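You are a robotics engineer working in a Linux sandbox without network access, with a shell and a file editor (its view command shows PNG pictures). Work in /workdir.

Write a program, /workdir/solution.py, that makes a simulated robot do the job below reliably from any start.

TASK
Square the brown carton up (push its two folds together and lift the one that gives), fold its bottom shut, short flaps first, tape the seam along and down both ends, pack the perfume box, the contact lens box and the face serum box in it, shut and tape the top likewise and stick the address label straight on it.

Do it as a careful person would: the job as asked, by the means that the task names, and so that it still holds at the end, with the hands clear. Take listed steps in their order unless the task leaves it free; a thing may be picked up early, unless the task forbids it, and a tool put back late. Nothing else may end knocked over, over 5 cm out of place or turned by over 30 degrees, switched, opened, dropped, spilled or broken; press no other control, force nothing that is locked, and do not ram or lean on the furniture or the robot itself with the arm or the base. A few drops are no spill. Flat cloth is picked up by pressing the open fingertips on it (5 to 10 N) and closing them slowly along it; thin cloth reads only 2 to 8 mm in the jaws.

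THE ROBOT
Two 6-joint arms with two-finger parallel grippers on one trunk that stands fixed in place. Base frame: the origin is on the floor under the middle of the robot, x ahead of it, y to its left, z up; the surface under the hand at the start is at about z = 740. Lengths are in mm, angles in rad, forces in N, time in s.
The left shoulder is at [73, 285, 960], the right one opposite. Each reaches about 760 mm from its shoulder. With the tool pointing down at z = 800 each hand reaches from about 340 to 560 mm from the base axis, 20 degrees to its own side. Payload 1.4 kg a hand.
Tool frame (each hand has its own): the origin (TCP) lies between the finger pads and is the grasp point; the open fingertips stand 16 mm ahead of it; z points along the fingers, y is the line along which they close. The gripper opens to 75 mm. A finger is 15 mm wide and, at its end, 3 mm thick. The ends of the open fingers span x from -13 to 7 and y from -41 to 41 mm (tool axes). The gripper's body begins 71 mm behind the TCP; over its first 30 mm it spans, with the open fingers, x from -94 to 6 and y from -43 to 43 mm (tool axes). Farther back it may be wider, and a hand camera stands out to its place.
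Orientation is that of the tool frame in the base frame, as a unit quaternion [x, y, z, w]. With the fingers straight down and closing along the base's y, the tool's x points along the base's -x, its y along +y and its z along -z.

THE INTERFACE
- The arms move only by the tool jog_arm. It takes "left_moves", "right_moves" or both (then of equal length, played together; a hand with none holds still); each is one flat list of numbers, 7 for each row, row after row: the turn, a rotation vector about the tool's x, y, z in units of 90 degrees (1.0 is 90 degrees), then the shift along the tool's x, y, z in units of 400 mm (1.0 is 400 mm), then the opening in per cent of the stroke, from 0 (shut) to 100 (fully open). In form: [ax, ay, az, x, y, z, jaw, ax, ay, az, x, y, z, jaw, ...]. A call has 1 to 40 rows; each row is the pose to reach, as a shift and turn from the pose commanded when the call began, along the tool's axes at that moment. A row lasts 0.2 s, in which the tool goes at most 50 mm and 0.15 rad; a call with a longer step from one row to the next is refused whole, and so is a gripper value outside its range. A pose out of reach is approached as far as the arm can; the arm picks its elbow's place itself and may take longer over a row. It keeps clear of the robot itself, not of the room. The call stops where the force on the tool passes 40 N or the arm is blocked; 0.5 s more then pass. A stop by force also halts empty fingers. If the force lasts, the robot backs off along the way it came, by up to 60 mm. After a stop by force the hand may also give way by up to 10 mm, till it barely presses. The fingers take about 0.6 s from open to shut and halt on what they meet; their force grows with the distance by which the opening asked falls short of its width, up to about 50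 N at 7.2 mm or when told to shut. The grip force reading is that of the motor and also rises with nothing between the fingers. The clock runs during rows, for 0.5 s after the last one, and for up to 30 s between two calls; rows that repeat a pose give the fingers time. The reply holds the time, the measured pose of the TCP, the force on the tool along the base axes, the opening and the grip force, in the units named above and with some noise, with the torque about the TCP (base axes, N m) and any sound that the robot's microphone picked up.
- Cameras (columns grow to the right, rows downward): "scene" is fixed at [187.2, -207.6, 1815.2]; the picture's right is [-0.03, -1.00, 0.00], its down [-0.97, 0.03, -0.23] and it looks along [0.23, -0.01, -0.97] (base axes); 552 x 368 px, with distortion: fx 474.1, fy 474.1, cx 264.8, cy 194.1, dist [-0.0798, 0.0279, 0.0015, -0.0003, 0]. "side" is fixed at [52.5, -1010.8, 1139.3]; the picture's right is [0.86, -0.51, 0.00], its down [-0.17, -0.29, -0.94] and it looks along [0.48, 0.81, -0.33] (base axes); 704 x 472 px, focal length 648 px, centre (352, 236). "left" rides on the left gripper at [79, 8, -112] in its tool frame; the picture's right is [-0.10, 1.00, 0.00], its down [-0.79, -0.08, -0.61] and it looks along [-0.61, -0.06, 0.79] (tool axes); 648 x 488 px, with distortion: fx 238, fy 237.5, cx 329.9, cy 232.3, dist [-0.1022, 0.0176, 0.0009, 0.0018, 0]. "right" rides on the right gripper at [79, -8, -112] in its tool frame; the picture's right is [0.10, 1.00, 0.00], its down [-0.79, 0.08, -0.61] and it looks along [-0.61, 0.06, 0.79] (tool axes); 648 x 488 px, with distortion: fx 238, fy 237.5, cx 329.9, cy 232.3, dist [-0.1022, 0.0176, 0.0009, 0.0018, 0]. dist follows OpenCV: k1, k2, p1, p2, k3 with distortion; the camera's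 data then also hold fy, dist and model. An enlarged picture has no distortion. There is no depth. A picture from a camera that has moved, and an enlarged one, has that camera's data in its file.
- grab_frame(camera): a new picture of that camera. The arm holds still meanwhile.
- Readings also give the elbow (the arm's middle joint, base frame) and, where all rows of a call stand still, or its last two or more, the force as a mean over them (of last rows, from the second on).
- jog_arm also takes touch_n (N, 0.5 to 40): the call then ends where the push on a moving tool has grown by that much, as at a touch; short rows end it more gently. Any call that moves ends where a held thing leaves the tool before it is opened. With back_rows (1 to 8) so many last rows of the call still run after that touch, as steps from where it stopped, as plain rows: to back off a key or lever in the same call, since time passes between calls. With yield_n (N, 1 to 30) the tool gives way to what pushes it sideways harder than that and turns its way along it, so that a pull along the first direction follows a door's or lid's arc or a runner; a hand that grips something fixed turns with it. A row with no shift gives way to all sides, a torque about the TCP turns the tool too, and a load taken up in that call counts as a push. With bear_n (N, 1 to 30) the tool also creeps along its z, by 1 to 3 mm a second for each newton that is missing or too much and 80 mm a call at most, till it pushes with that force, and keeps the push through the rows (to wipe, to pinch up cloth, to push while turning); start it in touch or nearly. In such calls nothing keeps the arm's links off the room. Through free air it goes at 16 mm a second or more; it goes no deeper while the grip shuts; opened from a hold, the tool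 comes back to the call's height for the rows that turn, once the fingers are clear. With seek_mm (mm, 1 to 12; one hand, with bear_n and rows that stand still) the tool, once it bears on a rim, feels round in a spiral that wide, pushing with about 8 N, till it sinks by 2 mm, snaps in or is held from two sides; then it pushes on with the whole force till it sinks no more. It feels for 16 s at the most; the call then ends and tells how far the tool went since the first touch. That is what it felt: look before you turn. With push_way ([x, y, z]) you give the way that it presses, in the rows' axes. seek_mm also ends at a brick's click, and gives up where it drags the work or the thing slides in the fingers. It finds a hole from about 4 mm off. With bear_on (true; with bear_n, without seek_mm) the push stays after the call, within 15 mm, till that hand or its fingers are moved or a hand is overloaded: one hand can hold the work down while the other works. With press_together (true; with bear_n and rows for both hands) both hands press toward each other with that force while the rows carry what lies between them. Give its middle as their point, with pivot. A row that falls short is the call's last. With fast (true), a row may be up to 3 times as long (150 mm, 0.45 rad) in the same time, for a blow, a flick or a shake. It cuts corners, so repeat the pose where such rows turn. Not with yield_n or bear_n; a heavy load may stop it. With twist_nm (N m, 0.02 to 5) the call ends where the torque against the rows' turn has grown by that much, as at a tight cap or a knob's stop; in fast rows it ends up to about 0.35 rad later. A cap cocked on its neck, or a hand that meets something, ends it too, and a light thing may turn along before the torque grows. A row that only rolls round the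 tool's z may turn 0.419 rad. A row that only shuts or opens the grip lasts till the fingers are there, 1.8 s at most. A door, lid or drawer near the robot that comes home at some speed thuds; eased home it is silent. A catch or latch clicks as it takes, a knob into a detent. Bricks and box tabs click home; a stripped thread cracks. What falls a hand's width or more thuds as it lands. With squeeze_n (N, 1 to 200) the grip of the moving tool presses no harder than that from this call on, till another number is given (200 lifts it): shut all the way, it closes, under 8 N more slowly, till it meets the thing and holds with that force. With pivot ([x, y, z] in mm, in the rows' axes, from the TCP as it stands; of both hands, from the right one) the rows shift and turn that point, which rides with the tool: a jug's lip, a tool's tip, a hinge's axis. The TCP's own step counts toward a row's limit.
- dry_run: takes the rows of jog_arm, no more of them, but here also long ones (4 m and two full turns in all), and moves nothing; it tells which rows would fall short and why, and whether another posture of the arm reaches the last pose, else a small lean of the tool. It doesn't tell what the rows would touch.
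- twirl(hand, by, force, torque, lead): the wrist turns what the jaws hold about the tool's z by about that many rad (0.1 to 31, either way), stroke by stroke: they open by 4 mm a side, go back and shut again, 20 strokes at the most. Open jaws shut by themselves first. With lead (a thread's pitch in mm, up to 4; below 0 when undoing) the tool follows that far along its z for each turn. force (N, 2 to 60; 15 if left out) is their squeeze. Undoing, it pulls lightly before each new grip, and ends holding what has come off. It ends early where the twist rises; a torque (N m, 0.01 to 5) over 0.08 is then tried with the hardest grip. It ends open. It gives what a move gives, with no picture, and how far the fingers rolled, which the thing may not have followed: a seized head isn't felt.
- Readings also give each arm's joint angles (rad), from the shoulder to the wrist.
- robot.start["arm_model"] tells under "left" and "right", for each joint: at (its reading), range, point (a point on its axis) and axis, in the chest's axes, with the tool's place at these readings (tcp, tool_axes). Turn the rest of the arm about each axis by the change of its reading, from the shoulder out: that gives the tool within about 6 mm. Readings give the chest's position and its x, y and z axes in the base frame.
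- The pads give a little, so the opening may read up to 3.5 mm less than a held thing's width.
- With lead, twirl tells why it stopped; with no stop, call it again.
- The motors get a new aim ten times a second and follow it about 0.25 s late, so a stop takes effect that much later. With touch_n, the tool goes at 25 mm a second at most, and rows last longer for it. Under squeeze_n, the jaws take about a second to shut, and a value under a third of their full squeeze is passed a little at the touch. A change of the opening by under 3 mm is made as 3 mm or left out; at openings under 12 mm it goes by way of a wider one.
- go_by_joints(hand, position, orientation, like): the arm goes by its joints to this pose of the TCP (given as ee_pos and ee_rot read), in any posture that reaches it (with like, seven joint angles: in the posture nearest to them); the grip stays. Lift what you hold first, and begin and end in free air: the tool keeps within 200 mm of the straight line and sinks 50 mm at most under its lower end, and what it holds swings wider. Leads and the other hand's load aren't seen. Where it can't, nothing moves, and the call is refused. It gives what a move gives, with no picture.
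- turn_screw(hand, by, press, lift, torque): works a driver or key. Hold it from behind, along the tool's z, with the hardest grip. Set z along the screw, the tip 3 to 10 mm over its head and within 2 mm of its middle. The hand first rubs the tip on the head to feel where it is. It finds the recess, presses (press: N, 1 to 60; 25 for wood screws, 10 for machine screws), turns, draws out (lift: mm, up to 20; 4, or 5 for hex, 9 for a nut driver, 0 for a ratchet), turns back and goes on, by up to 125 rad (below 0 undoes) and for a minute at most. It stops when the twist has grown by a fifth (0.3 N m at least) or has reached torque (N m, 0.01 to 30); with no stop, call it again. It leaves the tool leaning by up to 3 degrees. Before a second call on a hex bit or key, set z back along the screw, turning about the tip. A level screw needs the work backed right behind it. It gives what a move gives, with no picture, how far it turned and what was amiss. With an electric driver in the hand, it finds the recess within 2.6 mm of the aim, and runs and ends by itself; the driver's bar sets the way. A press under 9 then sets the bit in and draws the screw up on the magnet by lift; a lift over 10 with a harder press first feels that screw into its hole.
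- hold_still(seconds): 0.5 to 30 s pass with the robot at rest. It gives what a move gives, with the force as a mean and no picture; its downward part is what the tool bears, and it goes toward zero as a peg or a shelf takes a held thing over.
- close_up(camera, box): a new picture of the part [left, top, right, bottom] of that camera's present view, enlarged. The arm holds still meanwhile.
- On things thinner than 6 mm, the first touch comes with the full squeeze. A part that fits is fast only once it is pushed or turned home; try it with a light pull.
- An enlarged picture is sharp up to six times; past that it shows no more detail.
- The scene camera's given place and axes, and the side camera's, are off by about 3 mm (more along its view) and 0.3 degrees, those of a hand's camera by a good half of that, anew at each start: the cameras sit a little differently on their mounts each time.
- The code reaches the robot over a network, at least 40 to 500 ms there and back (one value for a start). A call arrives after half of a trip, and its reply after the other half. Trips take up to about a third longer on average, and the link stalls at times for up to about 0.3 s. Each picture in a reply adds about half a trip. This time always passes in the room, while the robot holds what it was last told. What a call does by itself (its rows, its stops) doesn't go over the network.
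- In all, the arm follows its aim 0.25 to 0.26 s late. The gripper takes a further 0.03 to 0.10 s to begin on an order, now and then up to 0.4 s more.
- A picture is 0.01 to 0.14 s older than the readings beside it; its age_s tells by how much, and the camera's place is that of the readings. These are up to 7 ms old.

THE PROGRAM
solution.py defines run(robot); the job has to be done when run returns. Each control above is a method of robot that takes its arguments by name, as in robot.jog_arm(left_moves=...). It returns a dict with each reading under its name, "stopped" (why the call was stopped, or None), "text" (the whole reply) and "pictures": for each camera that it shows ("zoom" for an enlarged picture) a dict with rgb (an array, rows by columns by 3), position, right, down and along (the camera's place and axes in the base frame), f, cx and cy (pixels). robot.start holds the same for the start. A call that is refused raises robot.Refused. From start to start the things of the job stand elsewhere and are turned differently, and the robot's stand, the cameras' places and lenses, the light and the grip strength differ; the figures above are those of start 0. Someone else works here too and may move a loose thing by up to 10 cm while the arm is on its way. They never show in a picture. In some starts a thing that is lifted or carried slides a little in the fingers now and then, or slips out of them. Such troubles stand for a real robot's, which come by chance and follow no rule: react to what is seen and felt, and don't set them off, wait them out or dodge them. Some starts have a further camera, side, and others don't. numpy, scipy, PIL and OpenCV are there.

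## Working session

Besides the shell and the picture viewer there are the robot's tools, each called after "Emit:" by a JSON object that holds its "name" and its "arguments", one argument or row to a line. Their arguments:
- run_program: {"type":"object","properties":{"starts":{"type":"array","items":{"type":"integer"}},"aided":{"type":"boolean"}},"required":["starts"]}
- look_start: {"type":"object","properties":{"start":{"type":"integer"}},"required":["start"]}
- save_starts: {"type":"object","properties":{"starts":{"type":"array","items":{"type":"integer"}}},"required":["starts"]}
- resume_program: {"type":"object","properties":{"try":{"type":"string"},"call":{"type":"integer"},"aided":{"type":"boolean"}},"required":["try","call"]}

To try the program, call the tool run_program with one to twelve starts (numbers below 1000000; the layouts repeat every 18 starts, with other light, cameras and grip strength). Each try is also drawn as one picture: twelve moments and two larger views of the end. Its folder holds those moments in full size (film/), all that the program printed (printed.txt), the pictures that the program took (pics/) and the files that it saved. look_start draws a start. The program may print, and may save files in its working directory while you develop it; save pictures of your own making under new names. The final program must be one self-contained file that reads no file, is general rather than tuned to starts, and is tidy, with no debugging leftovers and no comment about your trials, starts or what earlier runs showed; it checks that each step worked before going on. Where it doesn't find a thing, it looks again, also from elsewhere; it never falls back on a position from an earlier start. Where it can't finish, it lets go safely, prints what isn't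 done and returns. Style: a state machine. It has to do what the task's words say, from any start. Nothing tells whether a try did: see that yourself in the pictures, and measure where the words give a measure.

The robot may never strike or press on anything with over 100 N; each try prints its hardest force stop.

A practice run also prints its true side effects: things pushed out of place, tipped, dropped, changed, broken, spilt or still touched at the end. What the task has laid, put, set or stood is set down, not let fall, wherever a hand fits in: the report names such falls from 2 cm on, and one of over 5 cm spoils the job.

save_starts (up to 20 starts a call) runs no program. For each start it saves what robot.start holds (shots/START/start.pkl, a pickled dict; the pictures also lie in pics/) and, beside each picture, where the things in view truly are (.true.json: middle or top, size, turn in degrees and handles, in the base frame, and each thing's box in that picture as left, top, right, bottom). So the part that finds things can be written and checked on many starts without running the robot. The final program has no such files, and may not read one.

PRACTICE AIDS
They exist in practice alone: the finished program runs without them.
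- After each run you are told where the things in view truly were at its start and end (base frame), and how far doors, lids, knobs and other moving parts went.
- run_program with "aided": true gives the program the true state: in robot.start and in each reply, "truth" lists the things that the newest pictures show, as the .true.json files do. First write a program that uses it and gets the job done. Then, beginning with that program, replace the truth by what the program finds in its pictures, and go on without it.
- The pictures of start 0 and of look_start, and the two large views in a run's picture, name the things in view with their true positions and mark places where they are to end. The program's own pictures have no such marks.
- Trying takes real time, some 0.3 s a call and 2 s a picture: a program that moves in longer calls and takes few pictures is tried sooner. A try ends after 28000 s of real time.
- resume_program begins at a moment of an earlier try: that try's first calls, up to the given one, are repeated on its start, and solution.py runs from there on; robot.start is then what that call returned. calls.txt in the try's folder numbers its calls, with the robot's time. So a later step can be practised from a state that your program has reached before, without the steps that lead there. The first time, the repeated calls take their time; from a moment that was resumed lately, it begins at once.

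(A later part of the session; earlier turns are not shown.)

Emit:
{"name": "resume_program", "arguments": {
  "try": "124_start9061",
  "call": 339
}}

```text
start 9061: the program ran to its end; ended at 1302 s after 291 calls; force stops 1, the hardest at 42 N; side effects: none; picture: runs/125_start9061/film.png
truly, at the start (base frame, mm): brown carton middle [400.0, -65.0, 742.0], turned -90.0 degrees; perfume box middle [387.0, 112.0, 758.0], turned 179.0 degrees; brown carton inside top [355.0, -65.0, 818.0], turned -90.0 degrees; contact lens box middle [488.0, 273.0, 753.0], turned 177.0 degrees; face serum box middle [404.0, 296.0, 757.0], turned -89.0 degrees; address label middle [498.0, 150.0, 815.0], turned -90.0 degrees; brown carton left bottom flap middle [315.0, -35.0, 748.0], turned to 0.0 degrees (shut 90.0, open 0.0); brown carton front bottom flap middle [311.0, -65.0, 742.0], turned to 0.0 degrees (shut 90.0, open 0.0); brown carton left wall middle [400.0, -35.0, 748.0], turned to 2.0 degrees (shut 90.0, open 0.0); brown carton back bottom flap middle [311.0, -215.0, 751.0], turned to 0.0 degrees (shut 90.0, open 0.0); label feeder middle [531.0, 150.0, 777.0], turned -90.0 degrees; brown carton right bottom flap middle [315.0, -245.0, 744.0], turned to -0.0 degrees (shut 90.0, open 0.0); brown carton back wall middle [400.0, -215.0, 751.0], turned to 178.0 degrees (shut 90.0, open 0.0); brown carton left top flap middle [485.0, -35.0, 748.0], turned to 0.0 degrees (shut 90.0, open 0.0); brown carton front top flap middle [489.0, -65.0, 742.0], turned to 0.0 degrees (shut 90.0, open 0.0); brown carton right wall middle [400.0, -245.0, 744.0], turned to 2.0 degrees (shut 90.0, open 0.0)
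truly, at the end (base frame, mm): brown carton middle [415.0, 501.0, 792.0], turned -76.0 degrees; perfume box middle [250.0, 320.0, 758.0], turned -127.0 degrees; brown carton inside top [341.0, 482.0, 748.0], turned -76.0 degrees; contact lens box middle [503.0, 285.0, 753.0], turned 167.0 degrees; face serum box middle [281.0, 485.0, 764.0], turned -78.0 degrees; address label middle [498.0, 150.0, 815.0], turned -90.0 degrees; brown carton back top flap middle [266.0, 459.0, 881.0], turned to -1.4 degrees (shut 90.0, open 0.0); brown carton left top flap middle [324.0, 551.0, 857.0], turned to 62.1 degrees (shut 90.0, open 0.0); brown carton left wall middle [314.0, 583.0, 792.0], turned to 88.4 degrees (shut 90.0, open 0.0); brown carton back wall middle [267.0, 459.0, 792.0], turned to 91.6 degrees (shut 90.0, open 0.0); brown carton left bottom flap middle [325.0, 547.0, 746.0], turned to 89.9 degrees (shut 90.0, open 0.0); brown carton front top flap middle [415.0, 501.0, 881.0], turned to 0.4 degrees (shut 90.0, open 0.0); brown carton back bottom flap middle [304.0, 468.0, 742.0], turned to 90.2 degrees (shut 90.0, open 0.0); brown carton right top flap middle [366.0, 380.0, 877.0], turned to 5.5 degrees (shut 90.0, open 0.0); brown carton front bottom flap middle [378.0, 491.0, 742.0], turned to 90.2 degrees (shut 90.0, open 0.0); brown carton right wall middle [367.0, 376.0, 792.0], turned to 88.4 degrees (shut 90.0, open 0.0)
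truly, parts that move: brown carton left bottom flap turns from 90 (shut) to 0 (open) degrees: 0 at the start, 0 to 139.8 on the way, 89.9 at the end; brown carton front bottom flap turns from 90 (shut) to 0 (open) degrees: 0 at the start, -26.6 to 90.3 on the way, 90.2 at the end; brown carton left wall turns from 90 (shut) to 0 (open) degrees: 2 at the start, 2 to 135 on the way, 88.4 at the end; brown carton back bottom flap turns from 90 (shut) to 0 (open) degrees: 0 at the start, -14.7 to 90.3 on the way, 90.2 at the end; brown carton right bottom flap turns from 90 (shut) to 0 (open) degrees: -0 at the start, -0 to 146.4 on the way, 89.9 at the end; brown carton back wall turns from 90 (shut) to 0 (open) degrees: 178 at the start, 45 to 178 on the way, 91.6 at the end; brown carton left top flap turns from 90 (shut) to 0 (open) degrees: 0 at the start, -1.2 to 111.5 on the way, 62.1 at the end; brown carton front top flap turns from 90 (shut) to 0 (open) degrees: 0 at the start, -10.7 to 2.1 on the way, 0.4 at the end
pack: the carton has been moved
```

```bash
cd /workdir; cut -c1-190 runs/125_start9061/log.txt
```

```text
tape n=339 t=0 cpu=1
  . drag to [-100. -120.] 5
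  . drag [10.2 10.3  5.6] 0.0
  . drag [6.7 6.  1.6] 0.0
  . drag [12.7  8.9  0.7] 0.0
  . drag [13.3  7.4  0.5] 0.0
  . drag [13.8  4.8  1.3] 0.0
  . drag [12.1  3.7  1.2] 0.0
  . drag [12.6  3.8  1.5] 0.0
  . drag [12.3  4.4  1.8] 0.0
  . drag [12.6  5.   1.7] 0.0
  . drag [11.4  3.9  1.8] 0.0
  . see gun 0.85 0.7
  . drag to [-100. -120.] 5
  . drag [ 3.6 10.8  2.5] 26.9
  . drag [ 6.6 12.2  1.4] 26.9
  . drag [ 7.8 12.3  1.3] 26.9
  . drag [ 8.8 12.   1.7] 26.9
  . drag [ 9.1 11.9  1.6] 26.9
  . drag [ 9.4 10.7  1.6] 26.9
  . drag [11.4 12.   1.9] 26.9
  . drag [10.9 11.5  1.9] 26.9
  . drag [11.4 10.1  2.3] 26.9
  . drag [10.2  9.5  2.5] 26.9
  . see gun 0.92 0.75
  . gun [ 425.3 -494.8  742.4] 0.41 1.0
  . gun [ 427.  -496.8  741.8] 0.42 1.0
  . see gun 0.6 0.72
  . place 365 -140 S yaw 38 skew 88 [44 87 44 87] 5
  . seen 368 -142 S yaw 38 skew 88 [43 87 44 87] 0.88
  . see gun 0.6 0.72
  . gun [ 416.6 -482.   736.9] 0.84 1.0
  . gun [ 415.3 -483.2  738. ] 0.58 1.0
  . grip [ 0.  -0.2  0.   0.5  0.1 -0.7]
  . flat [-0.8 -2.8 -2.5] [  1.1   6.  -10.6]
  . roller [-143  -53  -30] [  -1.6 -140.9  -52.1] 0 0
  . roller [-131  -53  -30] [  -2.6 -129.   -52.4] 0 1
  .rip
  . roller [-121  -53  -30    6    0] [   0.9 -116.3  -51.7] 0 1
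  . roller [-116  -53  -30    6    0] [   2.1 -116.2  -53.6] 0 0
  . roller [-116  -40  -28    6    1] [   1.8 -115.7  -39.9] 0 0
  .rip
  . roller [-116  -24  -26    6    1] [   1.7 -116.1  -23.6] 0 -1
  .rip
  . roller [-116  -10  -22    5    2] [   2.1 -116.7   -7.7] 0 -2
  . roller [-117   20  -15    0    0] [   0.3 -115.    21.9] 0 -2
  . roller [-97  18 -12   0   0] [ -3.9 -90.7  19.1] 0 0
  .rip
  . roller [-95  12 -10   1  -7] [ -1.4 -88.8  13.3] 0 0
  .rip
  . roller [-79  12  -8   1  -7] [ -0.3 -75.8  12.7] 1 0
  .rip
  . roller [-59  12  -6   1  -7] [  0.9 -59.5  12.3] 2 0
  .rip
  . roller [-39  12  -4   1  -7] [  1.4 -40.   12.2] 2 0
  .rip
  . roller [-20  12  -2   1  -7] [  2.3 -20.2  12.9] 3 -1
  .rip
  . roller [ 0 12  0  1 -7] [ 0.2 -0.2 12.4] 4 -2
  . pin [-0.1  0.6  3.4] [-1.6  1.6 -0.6] [  1.5   1.  -14. ]
  .rip
  . roller [24 12  5  1 -7] [ 0.9 26.1 12.7] 4 -2
  .rip, rip
  . roller [48 12 12  1 -7] [ 0.6 49.5 12.8] 5 -2
  .rip
  . roller [72 12 21  1 -7] [-0.7 72.  12. ] 5 -2
  .rip
  . roller [92 12 30  1 -7] [-2.  89.4 11.6] 5 -1
  . roller [102  13  36   1   0] [ -0.6 104.7  12.7] 5 -1
  . roller [127  13  50   0   0] [  0.3 132.1  11. ] 5 -1
  . roller [127  -7  60   0   0] [  2.3 133.  -10.4] 5 -2
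  .rip
  . roller [121 -11  60  -6  -1] [ -2.1 122.6 -14.8] 5 -1
  .rip
  . roller [123 -28  60  -6  -2] [ -1.3 122.9 -29. ] 5 0
  .rip
  . roller [123 -46  60  -6  -2] [ -1.9 123.1 -48.2] 5 1
  . roller [123 -46  48  -4  -2] [ -0.7 123.2 -47.2] 5 1
  .snap
  . roller [123 -46  40  -4  -2] [  0.7 123.4 -46.9] 5 0
  . roller [151 -46  26] [  3.  152.1 -43. ] 5 -1
  . roller [151  60  15] [ -0.4 150.2  61.8] 5 -1
check_tape n=523 t=1003 cpu=15
  . seen 369 -134 S yaw 41 skew 90 [90 90 90 90] 0.78
  . tape 1.0 1.0 1.0
turn_over n=537 t=1042 cpu=18
  . place 420 -140 L yaw 0 skew 90 [90 90 90 90] 6
  . seen 432 -140 L yaw -1 skew 90 [90 90 90 90] 0.97
turn_over n=553 t=1085 cpu=23
  . place 370 -55 U yaw -22 skew 90 [0 0 0 0] 1.5
  . by flap left [30 55 20  1] 10
  . carried [1.6 1.4 0.8]
  . down [ 0.3 -1.1  4.5] [-7.6  3.6  1.1]
  . seen 372 -55 U yaw -21 skew 90 [1 0 3 1] 0.95
turn_over n=564 t=1132 cpu=46
  . seen 371 -55 U yaw -21 skew 90 [0 1 3 0] 0.95
  . place 370 -55 U yaw -22 skew 90 [0 1 3 0] 1.2
  . aside face serum box left [10  0  1  0] [330. 260.] 3.0
  . good face serum box [-1.3  2.3] [46. 17. 17.] 1.0 1.0 1.0
  . good face serum box [-0.3  1.2] [46. 17. 17.] 0.87 1.0 1.0
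  . good face serum box [-0.1 -0.4] [46. 17. 17.] 0.78 1.0 1.0
  . gripped 33.2
pack n=587 t=1182 cpu=54
  . seen 371 -55 U yaw -21 skew 90 [0 1 3 0] 0.95
  . good face serum box [-1.6  2.3] [46. 17. 17.] 0.94 1.0 1.0
  . good face serum box [0.1 0.8] [46. 17. 17.] 0.76 1.0 1.0
  . good face serum box [0.3 0.6] [46. 17. 17.] 0.62 1.0 1.0
  . gripped 33.2
!! pack the carton has been moved ['put_in', '__init__', 'travel', 'guard'] 605
  . TROUBLE pack the carton has been moved
!! let_go a hand is held up by something ['set_down', 'set_aside', 'settle'] 608
!! let_go a hand is held up by something ['set_down', 'set_aside', 'settle'] 609
   TEXT[613] stopped in row 1 (left hand): the force on the tool passed its limit at 42 N (the readings are from after the stop); the commanded pose is now the measured one
  . seen 778 -77 L yaw 84 skew 90 [0 1 3 0] 0.51
  . seen 807 -121 L yaw -76 skew 90 [0 1 3 0] 0.1
  . seen 673 -364 L yaw 21 skew 90 [0 1 3 0] 0.67
  . seen 671 -313 L yaw 10 skew 90 [0 1 3 0] -0.0
  . seen 809 -260 U yaw 90 skew 90 [  0 -10  20  36] 0.15
!! look_anew I can't make out how the carton stands ['see', 'see'] 622
  . seen 780 -77 L yaw 84 skew 90 [0 1 3 0] 0.55
  . seen 806 -120 L yaw -76 skew 90 [0 1 3 0] 0.1
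  . seen 674 -365 L yaw 22 skew 90 [0 1 3 0] 0.65
  . seen 669 -313 L yaw 11 skew 90 [0 1 3 0] -0.0
  . seen 810 -260 U yaw -90 skew 90 [  3 -10  20  36] 0.15
!! look_anew I can't make out how the carton stands ['see', 'see'] 628
END 1268.3 packing the face serum box, packing the contact lens box, packing the perfume box, taping the top, the label, putting the tape gun back
```

View /workdir/runs/125_start9061/film.png

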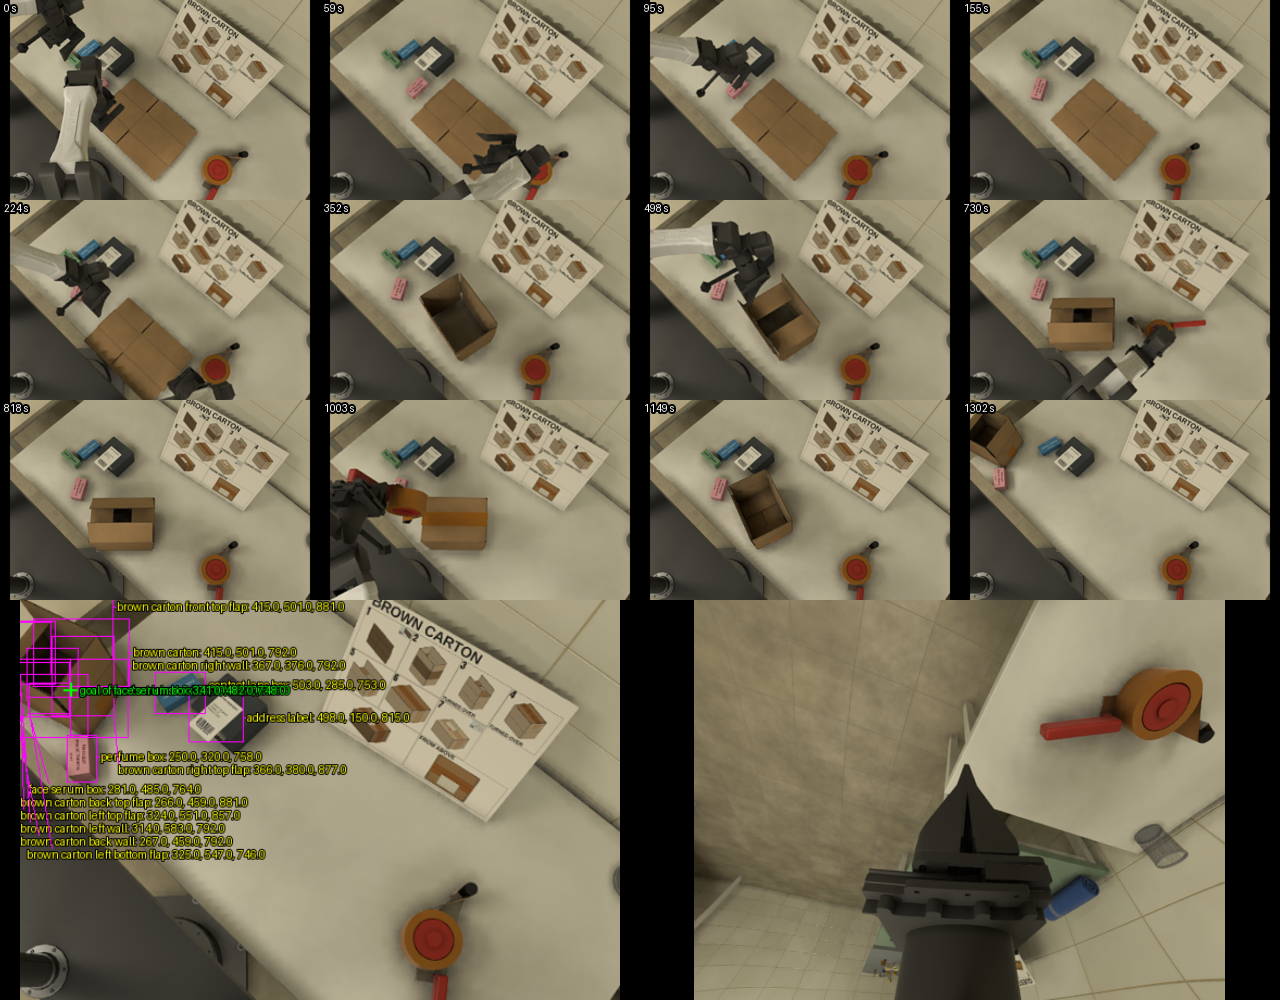

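```bash
cd /workdir && ls runs/125_start9061/pics | tail -30 | tr '\n' ' '; sed -n '598,616p' runs/125_start9061/calls.txt | cut -c1-150; cat dev/pack.py | sed -n 1,188p
```

```text
660_zoom.json 660_zoom.png 661_zoom.json 661_zoom.png 662_zoom.json 662_zoom.png 673_zoom.json 673_zoom.png 674_zoom.json 674_zoom.png 675_zoom.json 675_zoom.png 676_zoom.json 676_zoom.png 678_zoom.json 678_zoom.png 680_zoom.json 680_zoom.png 681_zoom.json 681_zoom.png 682_zoom.json 682_zoom.png 683_zoom.json 683_zoom.png 684_zoom.json 684_zoom.png 685_zoom.json 685_zoom.png 686_zoom.json 686_zoom.png 598 1200.5 s jog_arm
599 1201.6 s jog_arm
600 1201.9 s grab_frame
601 1203.2 s jog_arm
602 1205.5 s jog_arm
603 1208.6 s jog_arm
604 1213.2 s jog_arm
605 1213.5 s close_up
606 1215.1 s close_up
607 1215.6 s close_up
608 1220.0 s jog_arm
609 1221.0 s jog_arm
610 1222.2 s jog_arm
611 1223.3 s jog_arm
612 1224.3 s jog_arm
613 1225.6 s jog_arm
614 1226.8 s jog_arm
615 1229.1 s jog_arm
616 1230.3 s go_by_joints

# ---------------------------------------------------------------- the goods

FLOOR, OFF_MIDDLE, PACKING_PITCH, BOX_SQUEEZE = TABLE + 2 * BOARD, 30.0, 20.0, 18
OVER_CARTON = TABLE + 225
# Grips on a box, as (pitch, distance from its middle, end toward the camera, roll).
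PACKING_GRIP = [(PACKING_PITCH, OFF_MIDDLE, end, 0) for end in (1, -1)]
LEVEL_GRIP, ROLLED_GRIP = (choices((10, 20, -5, -20, 35, -35), (0, OFF_MIDDLE, -OFF_MIDDLE), (1, -1), rolls) for rolls in ((0,), (9, -9)))
TIPPING_GRIP = [(-end * pitch, end * OFF_MIDDLE, end, roll) for roll, pitch, end in choices((0, 12, -12), (40, 30, 50, 20), (1, -1))]
# For each box in turn: where it goes in across the carton, and where the fingers then begin to sweep it aside.
LANES, MIDDLE_LANE = ((12, -16), (-12, 20), (1, None)), 5.0


def over(axis, point, pitch, roll=0.0):
    """The tool over a point, its camera toward a level axis and its top leaning away from that by pitch."""
    return pose(rot(axis, roll * DEG + 1e-9) @ rot(np.cross(Z, axis), -pitch * DEG + 1e-9) @ frame(-Z, axis), point)


def grip_height(half):
    return max(2 * half[2] - 8, 22)


def good_posture(arms, places, half, boxes, hand=LEFT, grips=PACKING_GRIP):
    """A grip on a box that lies at each of these places in turn; at(place, height)."""

    def at(option, B, up=0):
        pitch, off, end, roll = option
        return shifted(B @ over(end * X, vec(off * end, 0, grip_height(half) - half[2]), pitch, roll), up * Z)

    stops = [(B, up) for ups in ((0, 70), (23, 46)) for B in places for up in ups]
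    return choose(arms, hand, at, grips, lambda at: [(at(*stop), boxes, []) for stop in stops], 2 * half[1] + 22, 8)


def box_load(grip, half):
    """The balls of a box in the hand, level and drooping from the place of the grip."""
    along = np.linspace(-1, 1, 4) * (half[0] - 18)
    return carried(grip, np.array([(x, 0, -droop * abs(x - grip[0, 3]), 23) for x in along for droop in (0, 0.6)]))


def pick(arms, eyes, hand, name, box, at, boxes):
    """Closes in on a box, keeping it in view, and lifts it. Returns it as it lay."""
    B, half = box
    arms.grip(hand, 2 * half[1] + 18, squeeze_n=200)
    arms.travel(hand, at(B, 70), boxes + [box], keep=15, guarded=False)
    for heights in ((34,), (17, 8, 0), ()):
        view = eyes.look(hand)
        seen, share = fit_good(view, name, (B, half))
        note("good", name, seen[0][:2, 3] - B[:2, 3], seen[1], share, coloured(view, GOODS[name][0], *seen), coloured(view, GOODS[name][0], B, half))
        seen = seen if share > 0.35 else (B, half)
        if apart(seen[0], B)[0] > 20 or coloured(view, GOODS[name][0], *seen) < (0.7 if heights else 0.25):
            raise Trouble(f"the {name} isn't where it was")
        B, half = seen if heights else (B, half)
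        if not arms.lower(hand, [at(B, up) for up in heights]):
            raise Trouble(f"the hand has met something on its way down to the {name}")
    arms.settle({hand: at(B)}, tries=1)
    arms.grip(hand, 0, squeeze_n=BOX_SQUEEZE)
    note("gripped", arms.gap(hand))
    if abs(arms.gap(hand) - 2 * half[1] + 1) > 6:
        raise Trouble(f"the fingers missed the {name}")
    arms.load[hand] = box_load(inv(B) @ at(B), half)
    arms.move(hand, at(B, 70), speed=70)
    return B, half


def box_balls(B, half):
    return carried(inv(B), np.array([(x * (half[0] - half[1] / 2), 0, 0, half[1]) for x in np.linspace(-1, 1, 5)]))


def push_posture(arms, hand, B, half, far, boxes):
    """Fingertips behind a box that is to be pushed so far along its length; at(distance gone, height)."""
    way = B[:3, 0] * np.sign(far)

    def at(option, gone, up=0):
        return placed(over(way, B[:3, 3], *option)[:3, :3], B[:3, 3] + (gone - half[0]) * way + (12 + up - half[2]) * Z, (5, 0, 16))

    stops = [*product((-20, abs(far)), (0, 70, 35)), (abs(far) / 2, 0)]
    options = choices((10, 25, 0, 40), (0, 12, -12, 25, -25))
    return choose(arms, hand, at, options, lambda at: [(at(*stop), boxes, []) for stop in stops], 14, 8)


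def push_box(arms, hand, box, far, boxes):
    at = need(push_posture(arms, hand, *box, far, boxes), "push a box")
    arms.grip(hand, 14, squeeze_n=200)
    arms.travel(hand, at(-20, 70), boxes + [box], keep=15, guarded=False)
    if arms.lower(hand, [at(-20, up) for up in (35, 20, 8, 0)]):
        arms.move(hand, at(abs(far)), at(abs(far) - 10), speed=40)
    arms.back_off(hand, Z)


def release(arms, hand, opening):
    arms.grip(hand, opening, squeeze_n=200)
    arms.load[hand] = None


def set_aside(arms, hand, at, B, half, boxes):
    """Sets the held box down on the table at B."""
    arms.travel(hand, at(B, 70), boxes, keep=15, guarded=False)
    arms.settle({hand: at(B, 70)}, tries=1)
    arms.lower(hand, [shifted(arms.aim(hand), -down * Z) for down in (40, 60, 70)], 50)
    release(arms, hand, 2 * half[1] + 20)
    arms.back_off(hand, Z)


def in_carton(K, across, z):
    """The left hand in the open carton, so far beyond its middle."""
    point = vec(*K.middle[:2], z) + across * K.far - (OFF_MIDDLE + 3) * K.left
    return over(-K.left, point, PACKING_PITCH, 10 + 0.38 * across)


def packing_spare(arms, K, boxes):
    sides = K.without(*[(BOTTOM, i) for i in range(4)])
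    steps = [(in_carton(K, across, z), boxes, sides) for across in (12, -12) for z in (OVER_CARTON, 860, FLOOR + 24)]
    return score(arms, LEFT, steps, 46, None, 20, -np.inf) - 2


class Packer:
    """The left hand in the open carton; its stops are (across, z), as in in_carton."""

    def __init__(self, arms, K, across, boxes):
        self.arms, self.K, self.across = arms, K, across
        above = in_carton(K, across, OVER_CARTON)
        arms.travel(LEFT, above, boxes + K.panels(), keep=10)
        arms.settle({LEFT: above}, tries=1)
        self.trim = arms.aim(LEFT) @ inv(above)

    def poses(self, stops):
        return [self.trim @ in_carton(self.K, *stop) for stop in stops]

    def go(self, *stops, **options):
        self.arms.move(LEFT, *self.poses(stops), **options)

    def enter(self, height, asides):
        """Goes down to that height, trying some lanes beside its own. Tells whether it got there."""
        lower, lane = partial(self.arms.lower, LEFT), self.across
        if not lower(self.poses((lane, z) for z in np.linspace(OVER_CARTON, height + 60, 8)[1:])):
            self.leave()
            raise Trouble("the hand has met a flap")
        for aside in asides:
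            self.go((self.across, height + 60), (lane + aside, height + 60), speed=70)
            self.across = lane + aside
            if lower(self.poses((self.across, height + up) for up in (45, 35, 25, 16, 8))):
                self.go((self.across, height), speed=70)
                return True
        return False

    def sweep(self):
        """Opens the fingers toward the middle lane, which pushes the boxes to the long walls."""
        self.go((MIDDLE_LANE, FLOOR + 26), speed=30, jaws={LEFT: 40})
        self.arms.grip(LEFT, 56)
        self.arms.grip(LEFT, 48)

    def leave(self):
        self.go((MIDDLE_LANE, OVER_CARTON), speed=100)


def put_in(arms, K, half, lane, boxes, on_top):
    """Sets the held box down in the carton, on top of others only if that is allowed, and sweeps it aside unless it is the last."""
    across, beside = lane
    packer, height = Packer(arms, K, across, boxes), FLOOR + grip_height(half)
    free = packer.enter(height, (0, -7, 7))
    note("in", packer.across - across, free, arms.miss(LEFT, in_carton(K, packer.across, height)), arms.gap(LEFT))
    if free or on_top:
        release(arms, LEFT, 2 * half[1] + 9)
    if free and beside is not None:
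        packer.go((packer.across, FLOOR + 58), speed=60)
        arms.grip(LEFT, 0)
        packer.go((beside, FLOOR + 58), (beside, FLOOR + 26), speed=50)
        packer.sweep()
    packer.leave()
    if not (free or on_top):
        raise Trouble("the boxes in the carton leave no room")


def make_room(arms, K, boxes):
    arms.grip(LEFT, 0, squeeze_n=200)
    packer = Packer(arms, K, MIDDLE_LANE, boxes)
    if packer.enter(FLOOR + 26, (0, -14, 14, -26)):
        packer.sweep()
    packer.leave()


def packed(view, K):
    """The goods that a picture shows in the carton, where it is dark and the walls' light makes them browner."""
    inside = face(pose(frame(Z, K.left), K.middle), -95, 95, -70, 70, -15)
    masks = {name: view.mask(colour, 0.05) | view.mask(0.7 * vec(*colour) + 0.3 * vec(*BROWN_BOARD, 0), 0.05)
             for name, (colour, _) in GOODS.items()}
    note("packed", [shows(view, masks[name], inside)[0] for name in GOODS])
    return [name for name in GOODS if shows(view, masks[name], inside)[0] > 0.03]
```

```bash
cd /workdir && cat dev/arms.py; cat seq.py
```

```text
# ---------------------------------------------------------------- moving the arms

HANDS = (LEFT, RIGHT)
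OTHER = {LEFT: RIGHT, RIGHT: LEFT}
STROKE = 75.0
# The shapes are drawn on the safe side: where nothing better is to be had, they may overlap by this much.
TIGHT = -5.5
STIFFNESS = vec(370, 370, 280, 20, 16, 15) * 1000
# The trunk: its slab, the arms' mounts and the mast; and the berth that the motors keep round it.
BODY = [block(30, 0, 0, (260, 850, 125)), *[block(*MOUNT[h][:2], 0, (104, 92, 250)) for h in HANDS], block(-35, 0, 0, (52, 52, 900))]
BERTH = [block(30, 0, 0, (278, 868, 130))] + BODY[1:]
TOP = pose(np.eye(3), (900, 0, TABLE - 50)), vec(780, 1500, 50)


class Trouble(Exception):
    """A step can't go on as planned."""


class Stopped(Trouble):
    """The robot has ended a move early."""


class Spent(Trouble):
    """A step has failed too often."""


def down(yaw=0.0, pitch=0.0, roll=0.0):
    """Tool axes pointing down, turned by yaw; the fingers lean outward by pitch and to the left by roll (degrees)."""
    return rot(Z, yaw * DEG) @ rot(Y, -pitch * DEG) @ rot(X, roll * DEG) @ np.diag([-1.0, 1, -1])


def parking(hand, eye):
    """A pose beside the trunk, swung back as far as is needed for the arm not to hide the table from the camera at eye."""
    rays = np.array([unit(vec(x, y, TABLE) - eye) for x in range(230, 601, 60) for y in range(-650, 400, 70)])

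    def hidden(T):
        balls = np.vstack([balls_at(hand, T, STROKE), upper_arm_balls(hand, solve(hand, T)[0])])
        gaps = np.linalg.norm(np.cross(rays[:, None], balls[:, :3] - eye), axis=2) - balls[:, 3]
        return max(np.sum(gaps.min(1) < 10), 3)

    yaws = SIDE[hand] * vec(72, 90, 105, 120)
    return min((pose(down(yaw), MOUNT[hand] + rot(Z, yaw * DEG) @ (316, 0, 15)) for yaw in yaws), key=hidden)


def placed(R, point, on_tool=TIP):
    """The tool pose with axes R that puts a point of the tool at a given place."""
    return pose(R, np.asarray(point, float) - R @ np.asarray(on_tool, float))


class Arms:
    """Both arms, in true poses: what the motors read is corrected by each arm's joint offsets and shift."""

    def __init__(self, robot):
        self.robot, self.reading = robot, robot.start
        self.park = {h: parking(h, np.array(robot.start["pictures"]["scene"]["position"])) for h in HANDS}
        self.fix = {h: np.zeros(9) for h in HANDS}
        self.sent = {h: self.raw(h) for h in HANDS}
        self.jaw = {h: 100.0 for h in HANDS}
        self.load = {h: None for h in HANDS}
        self.random = np.random.default_rng(0)
        self.heard = ""
        self.adrift = set()
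        self.failures = Counter()
        self.guard = None

    def raw(self, hand):
        return pose(Rot.from_quat(self.reading[hand + "_ee_rot"]).as_matrix(), self.reading[hand + "_ee_pos"])

    def true(self, hand, T, fix=None):
        fix = self.fix[hand] if fix is None else fix
        return shifted(chain(hand, solve(hand, T)[0] + fix[:6])[0], fix[6:])

    def solve(self, hand, T):
        """The motors' angles for a true pose, and their distance from the joints' ends."""
        q, margin = solve(hand, shifted(T, -self.fix[hand][6:]))
        own = q - self.fix[hand][:6]
        return own, min(margin, np.min(own - Q_LOW), np.min(Q_HIGH - own))

    def forward(self, hand, q):
        return shifted(chain(hand, q + self.fix[hand][:6])[0], self.fix[hand][6:])

    def at(self, hand):
        return self.true(hand, self.raw(hand))

    def aim(self, hand):
        return self.true(hand, self.sent[hand])

    def miss(self, hand, T=None):
        """How far the fingertips are from where they are aimed, or from where they would be with the tool at T."""
        return apply(self.at(hand), TIP) - apply(self.aim(hand) if T is None else T, TIP)

    def gap(self, hand):
        return float(self.reading[hand + "_finger_gap"])

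    def force(self, hand):
        return np.array(self.reading.get(hand + "_mean force", self.reading[hand + "_wrist_force"]), float)

    def balls(self, hand, T=None, gap=None):
        T = self.at(hand) if T is None else T
        return balls_at(hand, T, self.gap(hand) if gap is None else gap, self.load[hand])

    def rest(self, seconds=0.5):
        self.reading = self.robot.hold_still(seconds=seconds)

    def play(self, paths, jaws=None, **options):
        """Plays true poses as rows."""
        self.jaw.update(jaws or {})
        count = max(map(len, paths.values()))
        raws = {}
        for hand, path in paths.items():
            solved = [self.solve(hand, T) for T in path]
            if min(margin for _, margin in solved) < min(0, self.solve(hand, self.aim(hand))[1] - 0.01):
                raise Trouble(f"the {hand} hand can't reach that far")
            raws[hand] = [chain(hand, q)[0] for q, _ in solved]
            raws[hand] += raws[hand][-1:] * (count - len(path))
        for first in range(0, count, 40):
            rows = {}
            for hand, path in raws.items():
                steps = [inv(self.sent[hand]) @ T for T in path[first:first + 40]]
                rows[hand + "_moves"] = [float(v) for D in steps
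                                         for v in (*rotvec(D[:3, :3]) / (np.pi / 2), *D[:3, 3] / 400, self.jaw[hand])]
            self.reading = self.robot.jog_arm(**rows, **options)
            self.heard += "".join(line for line in self.reading["text"].split("\n") if "heard" in line)
            self.sent.update({hand: path[:first + 40][-1] for hand, path in raws.items()})
            if self.reading["stopped"]:
                self.sent = {h: self.raw(h) for h in HANDS}
                self.adrift.update(HANDS)
                why = self.reading["stopped"]
                self.load.update({h: None for h in HANDS if "left the tool" in why and f"({h} hand)" in why})
                raise Stopped(why.split(";")[0])
            if "out of reach" in self.reading["text"]:
                self.adrift.update(raws)
                lost = [h for h in raws if apart(self.sent[h], self.raw(h))[0] > 20]
                self.sent.update({h: self.raw(h) for h in lost})
                if lost:
                    raise Trouble("an arm fell short of its way")

    def regain(self, hand):
        """After a stop, or a row that fell short, the robot's aim isn't known well; in free air this gives it a known one."""
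        for T in (self.sent[hand], self.raw(hand)):
            if hand in self.adrift:
                with suppress(self.robot.Refused):
                    self.reading = self.robot.go_by_joints(
                        hand=hand, position=T[:3, 3].tolist(), orientation=Rot.from_matrix(T[:3, :3]).as_quat().tolist(),
                        like=list(self.reading[hand + "_joint angles"]))
                    self.sent[hand] = T
                    self.adrift.discard(hand)

    def follow(self, ways, speed=150.0, spin=0.5, jaws=None, **options):
        """Takes each hand from its aim through its poses, all in step, setting off and arriving gently."""
        count = max(map(len, ways.values()))
        ways = {h: [self.aim(h)] + list(w) + list(w[-1:]) * (count - len(w)) for h, w in ways.items()}
        times = [0.0]
        for i in range(count):
            need = 1e-4
            for hand, way in ways.items():
                far, turn = apart(way[i], way[i + 1])
                swing = np.abs(self.solve(hand, way[i])[0] - self.solve(hand, way[i + 1])[0]).max()
                need = max(need, far / min(speed, 220), turn / min(spin, 0.65), swing / 0.8)
            times.append(times[-1] + need)
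        rows = int(np.ceil(times[-1] / 0.2)) + (1 if times[-1] > 0.4 else 0)
        pace = np.ones(rows)
        pace[[0, -1]] = 0.5
        moments = np.interp(np.cumsum(pace) / pace.sum() * times[-1], times, np.arange(count + 1))
        legs = np.minimum(moments.astype(int), count - 1)
        paths = {h: [blend(w[i], w[i + 1], m - i) for i, m in zip(legs, moments)] for h, w in ways.items()}
        self.play(paths, jaws, **options)

    def move(self, hand, *way, **options):
        self.follow({hand: way}, **options)

    def shift(self, hand, by, **options):
        self.move(hand, shifted(self.aim(hand), np.asarray(by, float)), **options)

    def lower(self, hand, poses, speed=70.0):
        """Takes the hand down pose by pose. Tells whether it got there, or has come to bear on something and gone no farther."""
        free = self.miss(hand)[2]
        for T in poses:
            self.move(hand, T, speed=speed)
            if self.miss(hand)[2] > free + 6:
                return False
        return True

    def back_off(self, hand, way=None):
        """Draws the hand back from where it stands, as far as it can: along its fingers unless a way is given, else upward."""
        T = self.at(hand)
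        room = min(self.own_room(hand, T, self.balls(hand, T)), 10) - 1

        def free(P):
            return self.solve(hand, P)[1] > 0.01 and self.own_room(hand, P, self.balls(hand, P)) > room

        ways = (-T[:3, 2] if way is None else way, unit(Z - T[:3, 2]), Z)
        stops = max((list(takewhile(free, [shifted(T, d * w) for d in (0, 15, 30, 45, 60)])) for w in ways), key=len)
        if apart(T, self.park[hand])[0] > 60:
            with suppress(Trouble):
                self.move(hand, self.aim(hand), *stops, speed=60)

    def grip(self, hand, opening, **options):
        """Opens or shuts the fingers to so many mm."""
        self.play({hand: [self.aim(hand)]}, {hand: float(np.clip(opening / STROKE * 100, 0, 100))}, **options)

    def settle(self, goals, within=0.6, tries=3):
        """Trims the aims till the hands are read at their goals."""
        for _ in range(tries):
            off = {h: T for h, T in goals.items()
                   if apart(T, self.at(h))[0] > within or apart(T, self.at(h))[1] > within / 100}
            if not off:
                return
            if max(np.linalg.norm(self.miss(h)) for h in off) > 20:
                raise Trouble("a hand is held up by something")
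            self.follow({h: [T @ inv(self.at(h)) @ self.aim(h)] for h, T in off.items()})

    def levers(self, hand, T, on_tool):
        """Joint torques (N mm) for each newton along the base axes at a point of the tool."""
        _, points, axes = chain(hand, self.solve(hand, T)[0] + self.fix[hand][:6])
        return np.cross(axes, apply(T, on_tool) - self.fix[hand][6:] - points)

    def exerting(self, hand, T, *pushes):
        """The aim at which the soft arm stands at T while it exerts these (point of the tool, force)."""
        torque = sum(self.levers(hand, T, point) @ force for point, force in pushes)
        return self.forward(hand, self.solve(hand, T)[0] + torque / STIFFNESS)

    def felt(self, hand, on_tool, *known):
        """The force that the tool exerts at a point, besides the known ones, judged by how the joints give way."""
        T = self.at(hand)
        give = self.solve(hand, self.aim(hand))[0] - self.solve(hand, T)[0]
        give -= sum(self.levers(hand, T, point) @ force for point, force in known) / STIFFNESS
        return np.linalg.lstsq(self.levers(hand, T, on_tool) / STIFFNESS[:, None], give, rcond=None)[0]

    def press_through(self, ways, speed=50.0):
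        """Leads loaded hands through poses, adding to each pose what the arm has given way so far."""
        for goals in zip(*ways.values()):
            aims = {}
            for hand, T in zip(ways, goals):
                give = self.solve(hand, self.aim(hand))[0] - self.solve(hand, self.at(hand))[0]
                aims[hand] = [self.forward(hand, self.solve(hand, T)[0] + give)]
            self.follow(aims, speed)

    def own_room(self, hand, T, balls):
        """How far the balls stay from their own upper arm, and from the berth that the motors keep round the trunk."""
        read = carried(T @ inv(chain(hand, self.solve(hand, T)[0])[0]), balls)
        read[CAMERA_BALL, 3] -= 9
        return min(clearance(read, BERTH), own_clearance(hand, T, balls))

    def room(self, hand, T, boxes, others, gap=None):
        """How far hand, load and arm stay from the boxes, the table, the trunk and the other arm's balls."""
        balls = self.balls(hand, T, gap)
        return min(clearance(balls, boxes + [TOP]), ball_clearance(balls, others) - 10, self.own_room(hand, T, balls))

    def route(self, hand, goal, boxes, keep=20.0):
        """Poses that lead the hand by its joints to the goal, clear of everything."""
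        others = self.balls(OTHER[hand])
        start = self.aim(hand)
        (first, _), (last, margin) = self.solve(hand, start), self.solve(hand, goal)
        if margin < 0:
            raise Trouble(f"the {hand} hand can't reach that far")
        ends = [(T, self.room(hand, T, boxes, others)) for T in (start, goal)]
        if ends[1][1] < TIGHT - 2:
            raise Trouble(f"no room for the {hand} hand there")

        def poses(a, b):
            n = int(np.abs(b - a).max() / 0.05) + 1
            return [self.forward(hand, a + (b - a) * (i + 1) / n) for i in range(n)]

        def clear(a, b):
            way = poses(a, b)
            for T in way[len(way) // 2::2] + way[::2]:
                need = min([keep] + [room - 2 + 0.15 * apart(T, end)[0] for end, room in ends])
                if self.room(hand, T, boxes, others) < need:
                    return False
            return True

        def lifted(T, q):
            ups = [self.solve(hand, shifted(T, dz * Z + dx * X)) for dz in (60, 130, 210, 300) for dx in (0, -60)]
            return [q] + [up for up, margin in ups if margin > 0.02 and clear(q, up)]

        def length(stops):
            return sum(np.abs(b - a).max() for a, b in zip(stops[:-1], stops[1:]))

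        def joined(stops):
            return [T for a, b in zip(stops[:-1], stops[1:]) for T in poses(a, b)]

        if clear(first, last):
            return poses(first, last)
        outs, ins = lifted(start, first), lifted(goal, last)
        for stops in sorted(([first, a, b, last] for a in outs for b in ins), key=length):
            if clear(stops[1], stops[2]):
                return joined(stops)
        for attempt in range(150):
            a, b = outs[self.random.integers(len(outs))], ins[self.random.integers(len(ins))]
            via = np.clip((a + b) / 2 + self.random.normal(0, 0.25 + attempt / 200, 6), Q_LOW + 0.15, Q_HIGH - 0.15)
            same = np.abs(self.solve(hand, self.forward(hand, via))[0] - via).max() < 1e-3
            way = joined([first, a, via, b, last]) if same and clear(a, via) and clear(via, b) else None
            if way and min(self.solve(hand, T)[1] for T in way) > 0:
                return way
        raise Trouble(f"no clear way for the {hand} hand")

    def lowered(self, hand, way, boxes):
        """The same way, but as low over the table as there is room."""
        others = self.balls(OTHER[hand])

        def free(T):
            return self.solve(hand, T)[1] > 0.1 and self.room(hand, T, boxes, others) > 30

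        depths = vec(0, *[15 * len(list(takewhile(free, [shifted(T, -d * Z) for d in range(15, 181, 15)]))) for T in way[1:-1]], 0)
        steps = np.arange(len(depths))
        return [shifted(T, -np.min(depths + 12 * np.abs(steps - n)) * Z) for n, T in enumerate(way)]

    def travel(self, hand, goal, boxes, keep=20.0, guarded=True, low=False):
        """Takes the hand to a pose, and lets the guard see whether the work is still where it was."""
        self.regain(hand)
        way = self.route(hand, goal, boxes, keep)
        self.follow({hand: self.lowered(hand, way, boxes) if low else way}, 220, 0.65)
        self.regain(hand)
        if guarded and self.guard:
            self.guard()
import sys,glob,cv2,numpy as np
run=sys.argv[1];a,b=int(sys.argv[2]),int(sys.argv[3])
calls=[l.split() for l in open(run+'/calls.txt') if l[0].isdigit()]
fs=[f for f in sorted(glob.glob(run+'/pics/*.png'),key=lambda f:int(f.split('/')[-1].split('_')[0])) if not f.split('/')[-1].startswith('000')]
pc=[c for c in calls if c[-1] in('grab_frame','close_up')]
print(len(fs),len(pc))
ims=[]
for c,f in zip(pc,fs):
    if a<=int(c[0])<=b and (len(sys.argv)<5 or any(k in f for k in sys.argv[4].split(','))):
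        i=cv2.resize(cv2.imread(f),(320,240));cv2.putText(i,f'{c[0]} t{float(c[1]):.0f}',(4,20),0,.6,(0,255,255),2);ims.append(i)
ims=ims[:30];ims+=[ims[0]*0]*(-len(ims)%5)
cv2.imwrite('/tmp/a.png',np.vstack([np.hstack(ims[i:i+5]) for i in range(0,len(ims),5)]))
```

```bash
cd /workdir && python3 - <<'EOF'
import glob,cv2,numpy as np
run='runs/125_start9061'
fs=sorted(glob.glob(run+'/pics/*.png'),key=lambda f:int(f.split('/')[-1].split('_')[0]))
fs=[f for f in fs if 640<=int(f.split('/')[-1].split('_')[0])<=676]
print([f.split('/')[-1] for f in fs])
ims=[]
for f in fs[-12:]:
    i=cv2.resize(cv2.imread(f),(360,270));cv2.putText(i,f.split('/')[-1],(4,20),0,.6,(0,255,255),2);ims.append(i)
ims+=[ims[0]*0]*(-len(ims)%4)
cv2.imwrite('/tmp/a.png',np.vstack([np.hstack(ims[i:i+4]) for i in range(0,len(ims),4)]))
EOF
ls runs/125_start9061 | tr '\n' ' '; grep -n "def displaced" -A22 dev/sight.py; grep -n "def rough_cartons" -A32 dev/sight.py
```

```text
['644_zoom.png', '645_scene.png', '646_zoom.png', '649_left.png', '651_left.png', '655_left.png', '660_zoom.png', '661_zoom.png', '662_zoom.png', '673_zoom.png', '674_zoom.png', '675_zoom.png', '676_zoom.png']
calls.txt check_tape_523.ck film film.png log.txt pack_587.ck pics printed.txt see001.pkl see002.pkl see005.pkl see006.pkl see007.pkl see008.pkl solution.py tape_339.ck turn_over_537.ck turn_over_553.ck turn_over_564.ck v001_see.png v002_see.png v003_tail.png v004_tail.png v005_see.png v006_see.png v007_see.png v008_see.png v009_trouble.png v010_trouble.png v011_end.png v012_end.png 154:def displaced(sight, K):
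155-    """The carton where it stands now, if the picture is clearly better explained by its standing somewhat elsewhere."""
156-    steps = [(far * np.cos(a), far * np.sin(a), 0) for far in (24, 60) for a in np.arange(8) * np.pi / 4] + [(0, 0, 14), (0, 0, -14)]
157-    N = max((varied(K, np.r_[step, np.zeros(5)]) for step in steps), key=sight.score)
158-    return fit_carton(sight, N, (30, 30, 12, 0, 0, 0, 0, 0))[0] if sight.score(N) > sight.score(K) + 800 else None
141:def rough_cartons(sight, K):
142-    """For the carton as it stood, and toppled either way: the place and yaw on the table that explain the picture best."""
143-    count, _, sizes, middles = cv2.connectedComponentsWithStats((sight.brown > 0.5).astype(np.uint8))
144-    if count < 2:
145-        return [K]
146-    found = []
147-    for turn in (0, 1, -1):
148-        M = K.set_down(turned(K.T, K.left, turn * np.pi / 2 + 1e-9, K.middle))
149-        x, y, _ = sight.view.on_level(middles[1 + np.argmax(sizes[1:, cv2.CC_STAT_AREA])], M.middle[2] + 20)[0]
150-        found.append(max((M.moved(x, y, yaw) for yaw in range(-84, 85, 12)), key=sight.score))
151-    return found
152-
153-
154-def displaced(sight, K):
155-    """The carton where it stands now, if the picture is clearly better explained by its standing somewhat elsewhere."""
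156-    steps = [(far * np.cos(a), far * np.sin(a), 0) for far in (24, 60) for a in np.arange(8) * np.pi / 4] + [(0, 0, 14), (0, 0, -14)]
157-    N = max((varied(K, np.r_[step, np.zeros(5)]) for step in steps), key=sight.score)
158-    return fit_carton(sight, N, (30, 30, 12, 0, 0, 0, 0, 0))[0] if sight.score(N) > sight.score(K) + 800 else None
```

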